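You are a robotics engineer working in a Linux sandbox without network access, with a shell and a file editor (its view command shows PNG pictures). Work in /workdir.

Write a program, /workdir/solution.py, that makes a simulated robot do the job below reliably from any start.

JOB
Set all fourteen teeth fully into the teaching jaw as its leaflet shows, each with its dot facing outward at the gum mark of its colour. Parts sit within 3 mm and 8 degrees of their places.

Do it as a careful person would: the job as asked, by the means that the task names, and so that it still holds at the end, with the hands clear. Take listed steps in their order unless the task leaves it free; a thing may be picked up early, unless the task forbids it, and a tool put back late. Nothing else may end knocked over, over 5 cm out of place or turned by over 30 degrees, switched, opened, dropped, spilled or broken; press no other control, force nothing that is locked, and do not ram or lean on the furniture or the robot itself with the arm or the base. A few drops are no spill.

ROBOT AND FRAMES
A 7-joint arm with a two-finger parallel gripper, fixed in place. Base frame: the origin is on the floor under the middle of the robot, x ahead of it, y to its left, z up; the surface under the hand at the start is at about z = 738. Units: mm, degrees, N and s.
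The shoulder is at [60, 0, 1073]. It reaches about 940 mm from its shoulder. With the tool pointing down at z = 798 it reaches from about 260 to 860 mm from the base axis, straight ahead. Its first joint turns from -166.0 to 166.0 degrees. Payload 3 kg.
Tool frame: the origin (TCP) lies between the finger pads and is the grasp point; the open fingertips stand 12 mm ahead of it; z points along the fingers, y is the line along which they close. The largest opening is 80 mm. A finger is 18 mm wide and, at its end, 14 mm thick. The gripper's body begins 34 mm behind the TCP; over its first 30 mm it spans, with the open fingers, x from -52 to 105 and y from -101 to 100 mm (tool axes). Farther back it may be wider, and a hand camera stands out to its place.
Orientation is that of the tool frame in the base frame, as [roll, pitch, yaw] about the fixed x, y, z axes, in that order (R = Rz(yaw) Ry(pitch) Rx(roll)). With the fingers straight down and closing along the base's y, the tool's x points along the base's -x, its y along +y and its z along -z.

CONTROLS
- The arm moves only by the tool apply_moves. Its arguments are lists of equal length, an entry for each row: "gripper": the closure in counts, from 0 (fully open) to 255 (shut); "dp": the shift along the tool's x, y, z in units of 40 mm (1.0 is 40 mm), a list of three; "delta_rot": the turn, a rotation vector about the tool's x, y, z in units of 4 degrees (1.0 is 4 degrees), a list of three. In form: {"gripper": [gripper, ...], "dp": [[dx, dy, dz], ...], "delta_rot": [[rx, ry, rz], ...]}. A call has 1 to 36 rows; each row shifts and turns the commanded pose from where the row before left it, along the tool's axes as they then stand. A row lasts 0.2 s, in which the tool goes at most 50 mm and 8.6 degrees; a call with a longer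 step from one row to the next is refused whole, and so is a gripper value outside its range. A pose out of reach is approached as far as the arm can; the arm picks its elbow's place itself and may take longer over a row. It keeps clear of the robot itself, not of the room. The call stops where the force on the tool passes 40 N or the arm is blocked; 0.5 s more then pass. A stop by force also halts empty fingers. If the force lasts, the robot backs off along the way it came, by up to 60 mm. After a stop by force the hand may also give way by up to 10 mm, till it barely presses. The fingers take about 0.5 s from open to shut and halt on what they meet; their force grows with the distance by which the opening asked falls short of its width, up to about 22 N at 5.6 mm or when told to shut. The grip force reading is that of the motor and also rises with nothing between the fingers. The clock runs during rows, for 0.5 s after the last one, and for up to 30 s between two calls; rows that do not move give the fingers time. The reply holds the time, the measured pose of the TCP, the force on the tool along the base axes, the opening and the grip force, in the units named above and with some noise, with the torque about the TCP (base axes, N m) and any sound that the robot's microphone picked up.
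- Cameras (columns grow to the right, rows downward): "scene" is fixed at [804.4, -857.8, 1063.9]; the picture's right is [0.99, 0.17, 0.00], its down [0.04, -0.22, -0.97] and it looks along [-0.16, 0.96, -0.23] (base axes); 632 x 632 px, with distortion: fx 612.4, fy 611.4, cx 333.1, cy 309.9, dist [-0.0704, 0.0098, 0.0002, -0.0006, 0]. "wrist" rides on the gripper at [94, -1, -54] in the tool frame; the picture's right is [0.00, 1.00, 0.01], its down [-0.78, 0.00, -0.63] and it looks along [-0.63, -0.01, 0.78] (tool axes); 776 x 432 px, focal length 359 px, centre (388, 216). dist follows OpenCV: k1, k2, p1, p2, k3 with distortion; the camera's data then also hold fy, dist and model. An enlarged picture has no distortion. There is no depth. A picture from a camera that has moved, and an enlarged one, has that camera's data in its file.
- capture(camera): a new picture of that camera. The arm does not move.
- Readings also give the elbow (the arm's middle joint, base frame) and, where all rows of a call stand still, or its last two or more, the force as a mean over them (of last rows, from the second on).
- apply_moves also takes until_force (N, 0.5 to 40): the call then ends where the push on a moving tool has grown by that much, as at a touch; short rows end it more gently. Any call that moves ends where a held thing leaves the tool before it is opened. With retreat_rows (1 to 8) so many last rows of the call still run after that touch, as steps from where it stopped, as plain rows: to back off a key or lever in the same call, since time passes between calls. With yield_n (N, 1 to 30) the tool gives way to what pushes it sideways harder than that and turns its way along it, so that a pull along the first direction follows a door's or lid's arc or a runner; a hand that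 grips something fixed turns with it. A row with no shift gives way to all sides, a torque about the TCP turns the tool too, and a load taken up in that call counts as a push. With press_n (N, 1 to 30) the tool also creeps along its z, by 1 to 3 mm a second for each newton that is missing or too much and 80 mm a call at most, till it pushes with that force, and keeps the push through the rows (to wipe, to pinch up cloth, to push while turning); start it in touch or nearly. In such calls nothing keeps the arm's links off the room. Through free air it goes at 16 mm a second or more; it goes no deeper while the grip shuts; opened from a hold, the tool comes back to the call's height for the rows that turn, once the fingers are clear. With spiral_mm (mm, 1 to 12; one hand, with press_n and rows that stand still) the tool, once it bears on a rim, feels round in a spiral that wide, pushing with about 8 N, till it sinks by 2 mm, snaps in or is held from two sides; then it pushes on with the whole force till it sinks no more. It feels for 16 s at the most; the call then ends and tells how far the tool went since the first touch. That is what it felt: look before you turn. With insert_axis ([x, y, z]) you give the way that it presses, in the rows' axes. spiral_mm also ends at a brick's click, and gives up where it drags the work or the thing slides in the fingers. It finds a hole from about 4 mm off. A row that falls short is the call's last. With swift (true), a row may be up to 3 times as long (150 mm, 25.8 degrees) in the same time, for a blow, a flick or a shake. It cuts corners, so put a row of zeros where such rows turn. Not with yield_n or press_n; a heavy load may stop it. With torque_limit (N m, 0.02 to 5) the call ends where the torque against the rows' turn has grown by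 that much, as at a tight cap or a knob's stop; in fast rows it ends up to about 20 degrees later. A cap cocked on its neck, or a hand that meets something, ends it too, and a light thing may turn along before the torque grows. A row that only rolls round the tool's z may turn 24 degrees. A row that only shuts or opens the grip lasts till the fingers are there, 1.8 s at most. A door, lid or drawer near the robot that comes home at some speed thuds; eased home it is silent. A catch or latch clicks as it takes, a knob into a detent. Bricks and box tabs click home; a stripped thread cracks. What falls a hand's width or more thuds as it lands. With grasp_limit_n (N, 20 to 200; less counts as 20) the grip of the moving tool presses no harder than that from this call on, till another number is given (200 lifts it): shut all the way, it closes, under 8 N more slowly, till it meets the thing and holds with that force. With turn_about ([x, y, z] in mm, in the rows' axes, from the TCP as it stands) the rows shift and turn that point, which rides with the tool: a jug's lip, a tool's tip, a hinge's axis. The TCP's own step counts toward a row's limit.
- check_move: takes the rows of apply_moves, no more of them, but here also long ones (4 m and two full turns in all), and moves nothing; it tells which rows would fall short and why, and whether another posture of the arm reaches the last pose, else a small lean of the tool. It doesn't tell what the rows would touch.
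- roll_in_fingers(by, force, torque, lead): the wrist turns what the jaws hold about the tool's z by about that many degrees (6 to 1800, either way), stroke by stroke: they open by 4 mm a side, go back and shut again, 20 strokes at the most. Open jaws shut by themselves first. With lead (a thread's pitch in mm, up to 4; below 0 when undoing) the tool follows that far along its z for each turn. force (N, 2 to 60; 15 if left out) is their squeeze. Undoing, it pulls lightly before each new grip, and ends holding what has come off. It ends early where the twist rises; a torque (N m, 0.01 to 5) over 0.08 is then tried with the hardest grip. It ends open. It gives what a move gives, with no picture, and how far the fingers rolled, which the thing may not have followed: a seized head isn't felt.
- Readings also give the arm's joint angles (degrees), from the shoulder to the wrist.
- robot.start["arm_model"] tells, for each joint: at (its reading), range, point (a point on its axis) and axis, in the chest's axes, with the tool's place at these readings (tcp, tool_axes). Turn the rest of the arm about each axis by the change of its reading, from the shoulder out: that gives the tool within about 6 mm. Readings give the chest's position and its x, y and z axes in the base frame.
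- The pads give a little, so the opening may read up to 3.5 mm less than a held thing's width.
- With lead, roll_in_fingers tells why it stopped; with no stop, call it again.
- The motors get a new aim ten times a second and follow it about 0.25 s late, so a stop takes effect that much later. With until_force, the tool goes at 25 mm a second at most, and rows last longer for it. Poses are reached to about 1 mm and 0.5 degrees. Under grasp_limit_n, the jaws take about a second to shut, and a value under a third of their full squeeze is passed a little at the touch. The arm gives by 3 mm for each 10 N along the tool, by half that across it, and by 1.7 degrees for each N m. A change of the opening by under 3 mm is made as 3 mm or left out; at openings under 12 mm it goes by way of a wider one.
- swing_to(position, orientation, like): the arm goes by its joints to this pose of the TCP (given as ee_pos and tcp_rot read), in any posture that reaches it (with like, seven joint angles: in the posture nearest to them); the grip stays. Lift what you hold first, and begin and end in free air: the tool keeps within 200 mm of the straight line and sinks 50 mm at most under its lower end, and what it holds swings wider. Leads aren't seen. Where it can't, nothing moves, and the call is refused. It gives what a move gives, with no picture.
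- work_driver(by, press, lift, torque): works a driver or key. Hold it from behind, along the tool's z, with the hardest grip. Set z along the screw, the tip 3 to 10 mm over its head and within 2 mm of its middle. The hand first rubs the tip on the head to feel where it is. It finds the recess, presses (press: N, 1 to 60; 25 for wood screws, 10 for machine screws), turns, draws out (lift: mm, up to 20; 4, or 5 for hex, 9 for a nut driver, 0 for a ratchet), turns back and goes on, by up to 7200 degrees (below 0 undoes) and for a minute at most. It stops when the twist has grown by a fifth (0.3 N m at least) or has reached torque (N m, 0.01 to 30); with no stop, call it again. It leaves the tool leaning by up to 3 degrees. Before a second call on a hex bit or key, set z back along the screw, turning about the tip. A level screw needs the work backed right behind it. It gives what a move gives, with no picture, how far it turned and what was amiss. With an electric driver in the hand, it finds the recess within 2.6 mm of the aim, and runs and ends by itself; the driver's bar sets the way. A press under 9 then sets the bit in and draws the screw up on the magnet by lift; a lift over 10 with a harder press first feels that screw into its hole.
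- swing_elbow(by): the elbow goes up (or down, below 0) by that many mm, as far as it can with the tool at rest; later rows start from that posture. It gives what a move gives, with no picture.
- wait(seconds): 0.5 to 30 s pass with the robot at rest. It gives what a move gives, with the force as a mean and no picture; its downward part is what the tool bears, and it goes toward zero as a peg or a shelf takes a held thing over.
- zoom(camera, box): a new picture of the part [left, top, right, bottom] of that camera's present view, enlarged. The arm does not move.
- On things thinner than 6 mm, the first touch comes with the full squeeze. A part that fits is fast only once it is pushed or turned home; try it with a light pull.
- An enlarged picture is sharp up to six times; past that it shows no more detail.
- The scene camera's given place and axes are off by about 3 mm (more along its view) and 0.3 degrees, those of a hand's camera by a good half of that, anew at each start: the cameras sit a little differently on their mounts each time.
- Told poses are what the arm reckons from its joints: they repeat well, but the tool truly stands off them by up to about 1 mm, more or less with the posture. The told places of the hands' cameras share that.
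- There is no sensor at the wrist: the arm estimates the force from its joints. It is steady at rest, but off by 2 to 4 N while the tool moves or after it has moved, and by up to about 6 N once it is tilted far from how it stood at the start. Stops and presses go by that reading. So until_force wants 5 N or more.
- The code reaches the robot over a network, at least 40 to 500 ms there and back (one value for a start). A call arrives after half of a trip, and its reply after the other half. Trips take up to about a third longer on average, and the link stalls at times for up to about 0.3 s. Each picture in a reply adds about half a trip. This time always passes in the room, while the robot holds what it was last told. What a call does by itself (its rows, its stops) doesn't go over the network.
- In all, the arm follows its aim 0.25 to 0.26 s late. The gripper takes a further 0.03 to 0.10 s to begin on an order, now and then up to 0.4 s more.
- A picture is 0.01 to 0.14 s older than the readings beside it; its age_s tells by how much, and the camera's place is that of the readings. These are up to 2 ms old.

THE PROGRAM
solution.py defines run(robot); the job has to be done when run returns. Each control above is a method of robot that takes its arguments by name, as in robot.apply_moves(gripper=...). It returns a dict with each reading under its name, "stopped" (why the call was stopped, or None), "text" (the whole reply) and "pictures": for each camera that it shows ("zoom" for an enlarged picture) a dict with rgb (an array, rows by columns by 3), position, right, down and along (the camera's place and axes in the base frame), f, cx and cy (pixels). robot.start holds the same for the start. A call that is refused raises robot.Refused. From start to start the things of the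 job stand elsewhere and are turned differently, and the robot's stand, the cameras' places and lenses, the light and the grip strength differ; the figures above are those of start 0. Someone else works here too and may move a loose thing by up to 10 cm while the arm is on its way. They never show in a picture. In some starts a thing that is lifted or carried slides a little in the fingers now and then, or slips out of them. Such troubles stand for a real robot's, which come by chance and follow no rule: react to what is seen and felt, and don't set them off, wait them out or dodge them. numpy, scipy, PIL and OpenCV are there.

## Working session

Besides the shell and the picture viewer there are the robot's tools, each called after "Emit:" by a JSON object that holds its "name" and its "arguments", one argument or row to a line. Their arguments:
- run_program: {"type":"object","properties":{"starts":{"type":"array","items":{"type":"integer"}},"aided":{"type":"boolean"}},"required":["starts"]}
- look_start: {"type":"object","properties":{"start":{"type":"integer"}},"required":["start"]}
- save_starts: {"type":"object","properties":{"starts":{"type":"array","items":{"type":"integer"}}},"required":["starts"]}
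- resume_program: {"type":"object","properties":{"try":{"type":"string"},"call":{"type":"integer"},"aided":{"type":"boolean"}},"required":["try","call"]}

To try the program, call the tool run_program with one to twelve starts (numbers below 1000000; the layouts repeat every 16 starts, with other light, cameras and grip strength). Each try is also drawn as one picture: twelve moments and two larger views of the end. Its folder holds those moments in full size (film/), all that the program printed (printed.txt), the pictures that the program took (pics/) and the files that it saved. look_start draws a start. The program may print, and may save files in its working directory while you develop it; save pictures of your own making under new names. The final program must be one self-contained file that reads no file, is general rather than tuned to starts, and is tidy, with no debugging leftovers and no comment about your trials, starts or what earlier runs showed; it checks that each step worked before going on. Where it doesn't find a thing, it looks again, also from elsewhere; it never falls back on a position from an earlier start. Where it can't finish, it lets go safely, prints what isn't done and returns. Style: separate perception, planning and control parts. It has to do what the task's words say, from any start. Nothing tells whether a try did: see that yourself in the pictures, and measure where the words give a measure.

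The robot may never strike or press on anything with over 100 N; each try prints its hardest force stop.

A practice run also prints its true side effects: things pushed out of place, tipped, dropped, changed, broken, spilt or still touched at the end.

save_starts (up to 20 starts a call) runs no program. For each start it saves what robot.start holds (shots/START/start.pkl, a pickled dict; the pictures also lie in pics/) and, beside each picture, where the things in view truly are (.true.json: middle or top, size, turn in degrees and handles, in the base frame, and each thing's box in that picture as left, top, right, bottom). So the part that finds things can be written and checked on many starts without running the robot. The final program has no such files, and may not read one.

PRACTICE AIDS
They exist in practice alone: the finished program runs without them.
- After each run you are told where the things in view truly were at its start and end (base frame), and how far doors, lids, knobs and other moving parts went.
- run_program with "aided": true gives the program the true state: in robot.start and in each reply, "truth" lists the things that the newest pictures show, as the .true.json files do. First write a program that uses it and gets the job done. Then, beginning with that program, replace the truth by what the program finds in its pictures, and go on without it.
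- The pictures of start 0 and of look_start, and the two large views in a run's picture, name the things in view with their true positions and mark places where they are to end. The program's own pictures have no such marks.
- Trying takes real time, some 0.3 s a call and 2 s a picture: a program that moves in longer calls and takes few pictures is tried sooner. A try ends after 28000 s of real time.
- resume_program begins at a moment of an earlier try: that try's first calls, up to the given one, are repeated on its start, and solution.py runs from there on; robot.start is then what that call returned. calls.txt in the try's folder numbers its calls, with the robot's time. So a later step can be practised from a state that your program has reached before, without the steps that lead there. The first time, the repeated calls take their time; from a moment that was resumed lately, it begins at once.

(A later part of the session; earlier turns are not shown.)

```bash
cd /workdir && ls src dev && wc -l src/* && cat build.sh
```

```text
dev:
base0.py
calib.pkl
data.py
ed.py
fit2.py
fitshapes.py
geo.py
held.pkl
hook.py
hue.pkl
insp.py
insp_010_start0.pkl
insp_010_start10.pkl
insp_010_start13.pkl
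insp_010_start15.pkl
insp_010_start2.pkl
insp_010_start7.pkl
insp_011_start16.pkl
insp_011_start17.pkl
insp_011_start19.pkl
insp_011_start21.pkl
insp_011_start22.pkl
insp_011_start24.pkl
insp_011_start25.pkl
insp_011_start27.pkl
insp_011_start28.pkl
insp_011_start30.pkl
jaw1.pkl
jawmodel.py
kinds.pkl
lg.sh
mkheld.py
mkinsp.py
mkworld.py
putkinds.py
rec.py
sheet.py
sockfit.py
sol.py
solh.py
stress.py
t.py
t_black.py
t_case.py
t_cov.py
t_det.py
t_fore.py
t_fp.py
t_held.py
t_hue.py
t_ik.py
t_ivory.py
t_jaw.py
t_loc.py
t_maps.py
t_multi.py
t_one.py
t_over.py
t_plan.py
t_show.py
t_sim.py
t_slip.py
t_table.py
t_teeth.py
t_why.py
t_yaw.py
t_yaw2.py
t_yaw3.py
world0.pkl
world10.pkl
world11.pkl
world12.pkl
world13.pkl
world14.pkl
world15.pkl
world2.pkl
world3.pkl
world4.pkl
world5.pkl
world6.pkl
world7.pkl
world8.pkl
world9.pkl

src:
p0_geometry.py
p1_shapes.py
p2_view.py
p3_jaw.py
p4_toothfit.py
p5_table.py
p6_world.py
p7_room.py
p8_plan.py
p9_control.py
   110 src/p0_geometry.py
   161 src/p1_shapes.py
   123 src/p2_view.py
   149 src/p3_jaw.py
   255 src/p4_toothfit.py
   155 src/p5_table.py
   125 src/p6_world.py
   336 src/p7_room.py
   215 src/p8_plan.py
   584 src/p9_control.py
  2213 total
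#!/bin/bash
cd /workdir; cat src/p*.py > dev/sol.py
if [ "$1" = dev ]; then cat dev/sol.py dev/hook.py > solution.py; fi
if [ "$1" = stress ]; then cat dev/sol.py dev/hook.py dev/stress.py > solution.py; fi
if [ "$1" = final ]; then cp dev/sol.py solution.py; fi
```

```bash
cd /workdir && cat src/p9*
```

```text
# =============================================================================================
# Control: the arm and its camera
# =============================================================================================


class Setback(Exception):
    """A step did not work out."""


class Arm:
    def __init__(self, robot):
        self.robot, self.reading, self.closure = robot, robot.start, 0
        self.linkage = Linkage(robot.start)
        self.lens = View(robot.start["pictures"]["wrist"])
        self.camera = Camera(inverse(self.pose) @ self.lens.pose, self.lens.size / 2 / self.lens.f)
        self.correction, self.gains = np.eye(4), np.ones(3)

    @property
    def pose(self):
        return make_pose(self.reading["ee_pos"], Rotation.from_euler("xyz", self.reading["tcp_rot"], degrees=True).as_matrix())

    @property
    def joints(self):
        return np.array(self.reading["joint angles"])

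    @property
    def gap(self):
        return self.reading["finger_gap"]

    @property
    def shut(self):
        return self.gap < 4

    def _call(self, control, **arguments):
        try:
            return control(**arguments)
        except self.robot.Refused as refusal:
            raise Setback(f"the robot refused: {refusal}") from refusal

    def _rows(self, poses):
        steps = [inverse(a) @ b for a, b in zip([self.pose] + poses, poses)]
        return dict(gripper=[self.closure] * len(steps), dp=[(step[:3, 3] / 40).tolist() for step in steps],
                    delta_rot=[(turn_vector(step[:3, :3]) / 4).tolist() for step in steps])

    def follow(self, poses, **options):
        """Moves through poses and lets the arm settle; False if it was stopped."""
        poses = poses + poses[-1:] * 2
        while poses:
            poses = self.linkage.paced(self.joints, [self.pose] + poses) or in_rows([self.pose] + poses)
            self.reading = self._call(self.robot.apply_moves, **self._rows(poses[:36]), **options)
            if self.reading["stopped"]:
                return False
            poses = poses[36:]
        return True

    def slide(self, goal, step=20.0, **options):
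        return self.follow(even_steps(self.pose, goal, step, 4), **options)

    def press(self, force, poses, **options):
        """Pushes straight down while it moves through some poses."""
        self.reading = self._call(self.robot.apply_moves, **self._rows(poses), press_n=force,
                                  insert_axis=(-self.pose[2, :3]).tolist(), **options)

    def aim_gap(self, gap):
        """Sets the opening that the fingers take in the next move."""
        self.closure = int(np.clip(round(255 * (1 - gap / 80)), 0, 255))

    def set_gap(self, gap):
        self.aim_gap(gap)
        self.follow([self.pose] * 2)

    def back_off(self, way):
        """Goes back a few steps along a way on which the arm was stopped."""
        misses = [length(apply(pose - self.pose, HAND_POINTS)).max() for pose in way]
        self.follow(way[:max(np.argmin(misses), 1)][:-5:-1])

    def reaches(self, poses, room, slack=2.0):
        """Whether the joints can follow a way, and the arm keeps clear of the room and of itself on it."""
        if self.linkage.paced(self.joints, [self.pose] + poses, slack, room) is None:
            return False
        chosen = np.unique(np.linspace(0, len(poses) - 1, 24).round().astype(int))
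        try:
            verdict = self.robot.check_move(**self._rows([poses[index] for index in chosen]))
        except self.robot.Refused:
            return False
        return "row" not in str(verdict.get("would fall short"))

    def straighten(self):
        """Takes out the elbow's sideways drift, which builds up as the hand turns to and fro, as far as the robot will."""
        place = dict(position=self.reading["ee_pos"], orientation=self.reading["tcp_rot"])
        for joints in self.linkage.straightening(self.joints) if abs(self.joints[2]) > 20 else ():
            try:
                self.reading = self.robot.swing_to(**place, like=joints.tolist())
            except self.robot.Refused:
                return
            if self.reading["stopped"]:
                raise Setback(f"the arm {self.reading['stopped']}")

    def view_of(self, picture, tool, gap):
        return View(picture, self.correction, self.gains, tool, gap)

    def look(self, point=None, half=None):
        """A picture from the hand camera: all that it sees, or enlarged to half mm around a point."""
        middle = extent = self.lens.size / 2
        if half:
            x, y, z = apply(inverse(self.pose @ self.camera.mount @ self.correction), point)
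            extent = extent * np.clip(half * self.lens.f / z / extent[1], 1 / 6, 1)
            middle = np.clip(middle + self.lens.f * np.array([x, y]) / z, extent, self.lens.size - extent)
        box = np.clip([middle - extent, middle + extent], 0, self.lens.size).ravel().tolist()
        return self.view_of(self._call(self.robot.zoom, camera="wrist", box=box)["pictures"]["zoom"], self.pose, self.gap)


# =============================================================================================
# Control: looking around
# =============================================================================================

TOLD_SURFACE = 738.0
CLEAR_HEIGHT = 305.0


class Scout:
    """Moves the hand about, and keeps what is known of the table, the jaw and the teeth."""

    def __init__(self, arm):
        self.arm = arm
        self.jaw = self.table = self.shapes = None
        self.teeth = []
        self.held = self.grasp = None
        self.surveys = 0

    def room(self, without=None):
        return Room(self.table, self.jaw, [tooth for tooth in self.teeth if tooth not in (without, self.held)])

    def seated(self, kind=None):
        return [tooth for tooth in self.teeth if tooth.side and kind in (None, tooth.kind)]

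    def loose(self, kind=None):
        return [tooth for tooth in self.teeth if not tooth.side and kind in (None, tooth.kind)]

    def missing(self):
        """The names of the teeth that the jaw still lacks."""
        return [kind.name for kind in KINDS for _ in range(2 - len(self.seated(kind)))]

    @property
    def front(self):
        return bearing(-self.table.frame[:3, 1])

    def way_to(self, goal):
        """A free way to a tool pose that the arm can follow, or None."""
        gap, load = (self.grasp.width, apply(self.grasp.held, self.held.shape.points)) if self.held else (80, None)
        room = self.room()
        way = route(room, self.arm.pose, goal, gap, load)
        return way if way and self.arm.reaches(way, room) else None

    def travel(self, way):
        if way is None:
            raise Setback("there is no free way")
        if not self.held:
            self.arm.aim_gap(80)
        start = self.arm.pose
        arrived = self.arm.follow(way)
        if self.held and self.arm.shut:
            raise self.lose(self.held, "has slipped out of the fingers")
        if not arrived:
            setback = Setback(f"the arm {self.arm.reading['stopped']}")
            self.arm.back_off([start] + way)
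            raise setback

    def _look_from_above(self, point, heading, surface):
        """A view from a height that clears the stands, wherever they are."""
        radius = np.clip(length(point[:2]), 380, 740)
        goal = make_pose(radius * towards(bearing(point)) + UP * (surface + CLEAR_HEIGHT), down(heading))
        risen = shifted(self.arm.pose, UP * max(goal[2, 3] - self.arm.pose[2, 3], 0))
        self.travel([risen] + between(risen, goal))
        self.arm.straighten()
        return self.arm.look()

    def look_from(self, tools, point=None, half=None):
        """A view from the first of some tool poses that the arm can get to, or None."""
        for way in filter(None, map(self.way_to, itertools.islice(tools, 25))):
            self.travel(way)
            self.arm.straighten()
            return self.arm.look(point, half)
        return None

    def look_over(self, point, heading, half=None):
        return self.look_from(viewpoints(self.room(), self.arm.camera, self.arm.pose, point, heading, 290), point, half)

    def look_at(self, tooth, heading):
        tools = viewpoints(self.room(without=tooth), self.arm.camera, self.arm.pose, tooth.middle, heading, 210)
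        return self.look_from(tools, tooth.middle, 44)

    def _first_sight(self):
        """Looks where the scene camera shows something pink, then all around, till it sees the jaw."""
        level, start = TOLD_SURFACE + GUM_HEIGHT, self.arm.robot.start
        around = [620 * towards(angle) for angle in (30, 55, 5, -20, -45)]
        for place in pink_places(View(start["pictures"]["scene"]), level)[:2] + around:
            view = self._look_from_above(place - 130 * towards(bearing(place)), bearing(place) + 180, TOLD_SURFACE)
            jaw = detect_jaw(view, level)
            if jaw is not None:
                return view, jaw
        raise Setback("the teaching jaw is nowhere to be seen")

    def _calibrate(self, views):
        """Fits the jaw and the camera's mount to some views, and returns these corrected."""
        sightings = []
        for view in views:
            jaw, seen = track_jaw(view, self.jaw, 22, view.fingers, 6, stretch=True)
            if jaw is not None:
                sightings.append(track_jaw(view, jaw, 2, view.fingers, 6, stretch=True)[1] or seen)
        if len(sightings) < 2:
            raise Setback("the jaw is not where it was first seen")
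        jaw, correction, misfit = calibrate(sightings, self.jaw)
        if misfit > 1.0:
            raise Setback("the views of the jaw disagree")
        self.jaw, self.arm.correction = jaw, correction
        return [self.arm.view_of(view.picture, view.tool, view.gap) for view in views]

    def explore(self):
        """Finds the jaw, maps the table from above, and calibrates the camera on closer views of the jaw."""
        first, self.jaw = self._first_sight()
        self.arm.gains = white_gains([first, self.arm.look(self.jaw.place(PLATE_MIDDLE), 20)], self.jaw)
        views = [self.arm.view_of(first.picture, first.tool, first.gap)]
        frame = table_frame(views, surfaces(views, self.jaw), self.jaw)
        front = bearing(-frame[:3, 1])
        views += [self._look_from_above(apply(frame, (x, -110, 0)), front, self.jaw.table) for x in (170, 380, -170, -380)]
        views = self._calibrate(views)
        self.table = Table(views, self.jaw)
        close = [self.look_from(jaw_viewpoints(self.room(), self.arm.camera, front + swing, pitch))
                 for swing, pitch in ((-90, -20), (-90, 30), (0, 0), (90, 30), (90, -20))]
        self.table = Table(self._calibrate(views + [view for view in close if view])[:len(views)], self.jaw)
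        self.shapes = {kind: ToothShape(kind, self.jaw.scale) for kind in KINDS}

    def _update_teeth(self, views):
        """Adds the loose teeth that some views show. Of two fits in one place, the clearer or newer one counts."""
        fits = [(presence(fit), Tooth(shape, fit.pose)) for kind, shape in self.shapes.items() if len(self.seated(kind)) < 2
                for fit in find_teeth(shape, views, self.table, self.jaw, self.seated())]
        least = -0.04 * ((self.surveys - 1) % 4)
        found = [tooth for merit, tooth in sorted(fits, key=lambda entry: -entry[0]) if merit > least]
        teeth = self.seated()
        for tooth in found + self.loose():
            if len(self.seated(tooth.kind)) < 2 and all(length(tooth.middle - other.middle) > 14 for other in teeth):
                teeth.append(tooth)
        self.teeth = teeth

    def lose(self, tooth, how):
        """Forgets a tooth that is not where it was believed to be."""
        self.teeth.remove(tooth)
        self.held = None
        return Setback(f"a {tooth.kind.name} {how}")

    def survey(self):
        """Looks along the whole table both ways, each time from somewhat other places."""
        along, offset = bearing(self.table.frame[:3, 0]), (0, 50, -50)[self.surveys % 3]
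        swing = (25, 5, 50, -15)[self.surveys % 4]
        self.surveys += 1
        points = [self.table.middle_line(x + offset) + UP * 20 for x in range(-400, 561, 160)]
        points = [point for point in points if length(point[:2]) < 950]
        stations = [(point, along + 180 + swing) for point in points] + [(point, along - swing) for point in points[::-1]]
        self._update_teeth(list(filter(None, itertools.starmap(self.look_over, stations))))

    def take_stock(self):
        self.survey()
        if any(len(self.loose(kind)) < 2 for kind in KINDS):
            self.survey()

    def survey_around(self, point):
        views = [self.look_over(np.r_[point[:2], self.table.z + 20], self.front + swing) for swing in (-80, -25, 30, 85)]
        self._update_teeth([view for view in views if view])

    def hidden_from(self, view, tooth):
        others = [other.points for other in self.teeth if other is not tooth]
        return covered(view, gum_pieces(self.jaw) + others, tooth.middle)

    def _next_heading(self, tooth, views):
        """Where to look from next: toward the dot, from a new side, and without turning far."""
        facing = bearing(-tooth.pose[:3, 1]) if tilt_of(tooth.pose) < 20 else bearing(-tooth.pose[:3, 2])
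        taken = [bearing(view.eye - tooth.middle) for view in views]

        def cost(heading):
            turning = abs(twist_of(make_pose(tooth.middle, down(heading))) - twist_of(self.arm.pose))
            return abs(wrap(heading - facing)) + turning / 4 + sum(5 * max(70 - abs(wrap(heading - other)), 0) for other in taken)

        return min(range(0, 360, 10), key=cost)

    def inspect(self, tooth):
        """Looks at a tooth from several sides till its pose is certain, and returns the views."""
        views, merit = [], 0.0
        for _ in range(5):
            views += filter(None, [self.look_at(tooth, self._next_heading(tooth, views))])
            if len(views) > 1:
                hidden = [self.hidden_from(view, tooth) for view in views]
                fits = locate(tooth.shape, tooth.middle, 15, views, hidden, self.table.z)
                merit = presence(fits[0]) if fits else -1
                if merit < -0.12:
                    break
                tooth.pose = fits[0].pose
                if merit > 0.18 and (lead_of(fits) > 0.1 or not is_upright(tooth.pose)):
                    break
        if merit < -0.04:
            raise self.lose(tooth, "is not where it was")
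        return views

    def socket_fit(self, tooth, view):
        """The fit of a tooth in its socket, or None if the view doesn't show it there."""
        others = [other for other in self.seated() if other is not tooth]
        fit = view and fit_seated(tooth.shape, tooth.pose, view, others)
        return fit if fit and presence(fit) > -0.05 else None

    def jaw_in(self, view):
        """The jaw as one view places it, or None if it shows no marks about where they were."""
        seen = find_marks(view, self.jaw, 4, covered(view, [tooth.points for tooth in self.teeth]))
        offsets = view.on_level(seen.pixels, self.jaw.pose[2, 3]) - self.jaw.place(MARKS[seen.marks])
        if not len(offsets) or np.median(length(offsets)) > 2.5:
            return None
        return Jaw(shifted(self.jaw.pose, np.median(offsets, 0)), self.jaw.scale)

    def find_jaw_again(self):
        """Looks for the jaw around its last place, and takes the seated teeth along with it."""
        level = self.jaw.pose[2, 3]
        for swing in (0, -50, 50, -100, 100):
            view = self.look_over(self.jaw.pose[:3, 3], self.front + swing)
            jaw = view and (track_jaw(view, self.jaw, 8, view.fingers, 6)[0] or detect_jaw(view, level, self.jaw.scale))
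            if jaw:
                self.jaw = jaw
                for tooth in self.seated():
                    tooth.pose = jaw.seat(tooth.kind, tooth.side)
                return
        raise Setback("the jaw is not to be seen")


# =============================================================================================
# Control: the job
# =============================================================================================

OVER_SEAT, OVER_TABLE = 54.0, 18.0
MOST_SETBACKS = 25


class Fitter:
    """Takes the teeth to their sockets."""

    def __init__(self, arm, scout):
        self.arm, self.scout = arm, scout
        self.setbacks, self.trouble_spot = 0, None
        self.failed_tools = []

    def _approach(self, tooth, tool):
        """A way to above a tool pose at a tooth; None if there is none, or if much the same pose has failed before."""
        if any(length(apply(failed - tool, HAND_POINTS)).max() < 40 for failed in self.failed_tools):
            return None
        return self.scout.way_to(hover_over(self.scout.room(), tool, max(tooth.points[:, 2].max() + 27 - tool[2, 3], 25)))

    def _plan(self, tooth, avoid):
        """The first plan that the arm can follow from end to end, or None."""
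        room = self.scout.room(without=tooth)
        for grasp, places in Planner(room, tooth, avoid).options(tooth.pose):
            approach = self._approach(tooth, grasp.tool)
            for goal, side in places if approach else ():
                release = goal @ inverse(grasp.held)
                over = shifted(release, UP * (OVER_SEAT * room.jaw.scale if side else OVER_TABLE))
                carry = route(room, grasp.tool, over, grasp.width, apply(grasp.held, tooth.shape.points))
                if carry and self.arm.reaches(approach + [grasp.tool] + carry + [release], room, slack=0.5):
                    return Plan(approach, grasp, goal, side)
        return None

    def _pick(self, tooth, plan, views):
        """Grips a tooth, after a last look at it."""
        arm, scout, grasp = self.arm, self.scout, plan.grasp
        scout.travel(plan.approach)
        views = views + [arm.look(tooth.middle, 36)]
        hidden = [scout.hidden_from(view, tooth) for view in views]
        if not still_there(tooth.shape, tooth.pose, views[-1], hidden[-1]):
            raise scout.lose(tooth, "has been moved")
        pose = settle(tooth.shape, tooth.pose, views, hidden, (2, 1.2, 0.7))
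        tool = shifted(grasp.tool, apply(pose, tooth.shape.middle) - tooth.middle)
        arm.set_gap(grasp.opening)
        if not arm.slide(tool, until_force=12):
            depth = tooth.points[:, 2].max() - apply(arm.pose, UP * 12)[2]
            if arm.pose[2, 3] > tool[2, 3] + 3 and (is_upright(plan.goal) or depth < 5):
                raise Setback(f"the fingers met something beside a {tooth.kind.name}")
        held = inverse(arm.pose) @ tool @ grasp.held
        held[1, 3] = grasp.held[1, 3]
        arm.set_gap(0)
        if arm.shut or abs(arm.gap + PAD_GIVE - grasp.width) > (5 if is_upright(plan.goal) else 9):
            raise Setback(f"the fingers did not close on the {tooth.kind.name}")
        scout.held, scout.grasp = tooth, Grasp(arm.pose, held, arm.gap + PAD_GIVE, grasp.opening)

    def _carry(self, goal, trust):
        """Brings the held tooth to a pose, sees how it sits in the fingers, and returns the tool's pose in its frame."""
        arm, scout, tooth = self.arm, self.scout, self.scout.held
        scout.travel(scout.way_to(goal @ inverse(scout.grasp.held)))
        guess = arm.pose @ scout.grasp.held
        tooth.pose = fit_held(tooth.shape, guess, arm.look(apply(guess, UP * tooth.shape.root_length), 30), scout.room().teeth, trust)
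        scout.grasp = scout.grasp._replace(tool=arm.pose, held=inverse(arm.pose) @ tooth.pose)
        return inverse(scout.grasp.held)

    def _let_go(self, opening):
        self.arm.set_gap(opening)
        self.scout.held = None
        self.arm.slide(hover_over(self.scout.room(), self.arm.pose, 48))

    def _set_down(self, goal):
        tooth, grip = self.scout.held, self._carry(shifted(goal, UP * OVER_TABLE), trust=0.4)
        if self.arm.slide(shifted(goal, UP * 8) @ grip, until_force=10):
            self.arm.slide(shifted(goal, -UP * 1.5) @ grip, 1.5, until_force=8)
        self._let_go(self.scout.grasp.opening)
        tooth.pose = goal

    def _push_home(self, side, trust):
        """One try at putting the held tooth into its socket; False if it is still out of it and in the fingers."""
        arm, scout, kind = self.arm, self.scout, self.scout.held.kind
        over, depth = UP * OVER_SEAT * scout.jaw.scale, SOCKET_DEPTH * scout.jaw.scale
        grip = self._carry(shifted(scout.jaw.seat(kind, side), over), trust)
        jaw = scout.jaw_in(arm.look())
        if jaw is None:
            scout.find_jaw_again()
            jaw, grip = scout.jaw, self._carry(shifted(scout.jaw.seat(kind, side), over), trust)
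        home = jaw.seat(kind, side) @ grip
        arm.slide(shifted(home, 0.94 * over))
        if arm.slide(shifted(home, UP * (depth + 4)), until_force=10):
            arm.slide(shifted(home, -UP * 1.5), 2.0, until_force=12)
            if 1.0 < arm.pose[2, 3] - home[2, 3] < depth - 2:
                arm.press(15, [arm.pose] * 10, yield_n=3)
        rise = arm.pose[2, 3] - home[2, 3]
        if rise < depth / 2 or arm.shut:
            return True
        arm.slide(shifted(arm.pose, over - UP * rise), 8)
        return False

    def _press_down(self, tooth, rise):
        """Pushes a tooth that stands proud home with the shut fingers."""
        top = tooth.pose[:3, 3] + UP * (tooth.shape.height + rise + 45)
        tools = [make_pose(top, down(bearing(way * tooth.pose[:3, 0]))) for way in (1, -1)]
        self.scout.travel(next(filter(None, map(self.scout.way_to, tools)), None))
        self.arm.set_gap(0)
        self.arm.slide(shifted(self.arm.pose, -UP * (35 + rise)), 2.0, until_force=12)
        self._let_go(0)

    def confirm(self, tooth, view=None):
        """Makes sure that a tooth sits fully in its socket."""
        for swing in (0, 50, -50, 0):
            fit = self.scout.socket_fit(tooth, view or self.scout.look_at(tooth, bearing(-tooth.pose[:3, 1]) + swing))
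            if is_home(tooth, fit):
                return
            if fit:
                self._press_down(tooth, fit.pose[2, 3] - tooth.pose[2, 3])
            view = None
        raise self.scout.lose(tooth, "is not home in its socket")

    def _insert(self, side):
        scout, tooth = self.scout, self.scout.held
        if not any(self._push_home(side, trust) for trust in (1, 0, 0)):
            raise Setback(f"the {tooth.kind.name} does not go in")
        self._let_go(scout.grasp.width + RELEASE)
        tooth.pose, tooth.side = scout.jaw.seat(tooth.kind, side), side
        self.confirm(tooth, self.arm.look(apply(tooth.pose, UP * 30 * scout.jaw.scale), 34))

    def _advance(self, tooth, avoid=None):
        """Takes a tooth one step on: into its socket, or to a place from where it can go there."""
        views = self.scout.inspect(tooth)
        plan = self._plan(tooth, avoid)
        if plan is None:
            return False
        try:
            self._pick(tooth, plan, views)
        except Setback:
            self.failed_tools.append(plan.grasp.tool)
            raise
        if plan.side:
            self._insert(plan.side)
        else:
            self._set_down(plan.goal)
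        return True

    def _drag(self, tooth):
        """Draws a lying tooth into the open with the shut fingers; False if there is no way to."""
        arm, scout = self.arm, self.scout
        for tool, shift in itertools.islice(Planner(scout.room(without=tooth), tooth).drags(tooth.pose), 100):
            approach = self._approach(tooth, tool)
            if approach and arm.reaches(approach + [tool, shifted(tool, shift)], scout.room()):
                self.failed_tools.append(tool)
                scout.travel(approach)
                arm.set_gap(0)
                if not arm.slide(shifted(tool, UP * 4), until_force=8) or not arm.slide(shifted(tool, -UP * 7), 1.5, until_force=6):
                    arm.press(7, [arm.pose] * 4 + even_steps(arm.pose, shifted(arm.pose, shift), 3, 1))
                    tooth.pose = shifted(tooth.pose, shift)
                self._let_go(0)
                return True
        return False

    def _make_room(self, tooth):
        """Moves the nearest other tooth that can be moved away from one that can't be got at."""
        others = sorted(self.scout.loose(), key=lambda other: length(other.middle - tooth.middle))[1:]
        if not any(self._advance(other, tooth.middle) for other in others if length(other.middle - tooth.middle) < 140):
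            raise Setback(f"there is no way to take the {tooth.kind.name}")

    def free_hand(self):
        """Sets down what the hand holds, and lifts the hand clear."""
        arm, scout = self.arm, self.scout
        if scout.held:
            planner = Planner(scout.room(), scout.held)
            for upright in (True, False):
                for goal in itertools.islice(planner.set_downs(scout.grasp, upright), 20):
                    if scout.way_to(shifted(goal, UP * OVER_TABLE) @ inverse(scout.grasp.held)):
                        self._set_down(goal)
                        return
            arm.slide(shifted(arm.pose, UP * (scout.table.z + 15 - arm.pose[2, 3])), 4, until_force=8)
        if scout.held or arm.pose[2, 3] < scout.table.z + 90:
            self._let_go(arm.gap + RELEASE)

    def _recover(self):
        """After a setback, frees the hand and sees how things stand now."""
        self.free_hand()
        self.scout.find_jaw_again()
        self.scout.survey_around(self.trouble_spot)
        self.trouble_spot = None

    def _note(self, setback, tooth):
        print(f"Setback: {setback}.")
        self.setbacks += 1
        self.trouble_spot = self.arm.pose[:3, 3] if tooth is None or self.arm.closure else tooth.middle

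    def fit_pair(self, kind):
        """Carries out one step of the leaflet."""
        scout, searches = self.scout, 0
        for _ in range(20):
            if len(scout.seated(kind)) == 2 or self.setbacks > MOST_SETBACKS:
                return
            tooth = None
            try:
                if self.trouble_spot is not None:
                    self._recover()
                tooth = min(scout.loose(kind), default=None,
                            key=lambda tooth: length(tooth.middle - self.arm.pose[:3, 3]) + 10 * tilt_of(tooth.pose))
                if tooth is None:
                    if searches == 3:
                        return
                    searches += 1
                    scout.survey()
                elif not self._advance(tooth) and not (tilt_of(tooth.pose) > 60 and self._drag(tooth)):
                    self._make_room(tooth)
            except Setback as setback:
                self._note(setback, tooth)

    def review(self):
        """Looks the jaw over from three sides, and takes a closer look at each tooth that is not clearly home."""
        scout = self.scout
        doubtful, tooth = scout.seated(), None
        try:
            scout.find_jaw_again()
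            for swing in (-70, 70, 0):
                view = scout.look_over(scout.jaw.pose[:3, 3], scout.front + swing, 105 * scout.jaw.scale)
                doubtful = [tooth for tooth in doubtful if not is_home(tooth, scout.socket_fit(tooth, view))]
            for tooth in doubtful:
                self.confirm(tooth)
        except Setback as setback:
            self._note(setback, tooth)


def attempt(step, tries):
    """Whether a step works out within so many tries."""
    for _ in range(tries):
        try:
            step()
            return True
        except Setback as setback:
            print(f"Setback: {setback}.")
    return False


def run(robot):
    arm = Arm(robot)
    scout = Scout(arm)
    fitter = Fitter(arm, scout)
    if attempt(scout.explore, 3):
        attempt(scout.take_stock, 2)
        for _ in range(2):
            if scout.missing():
                for kind in KINDS:
                    fitter.fit_pair(kind)
                attempt(fitter.free_hand, 3)
                fitter.review()
    print(f"Not done; not in the jaw: {', '.join(scout.missing())}." if scout.missing() else "All fourteen teeth are home.")
```

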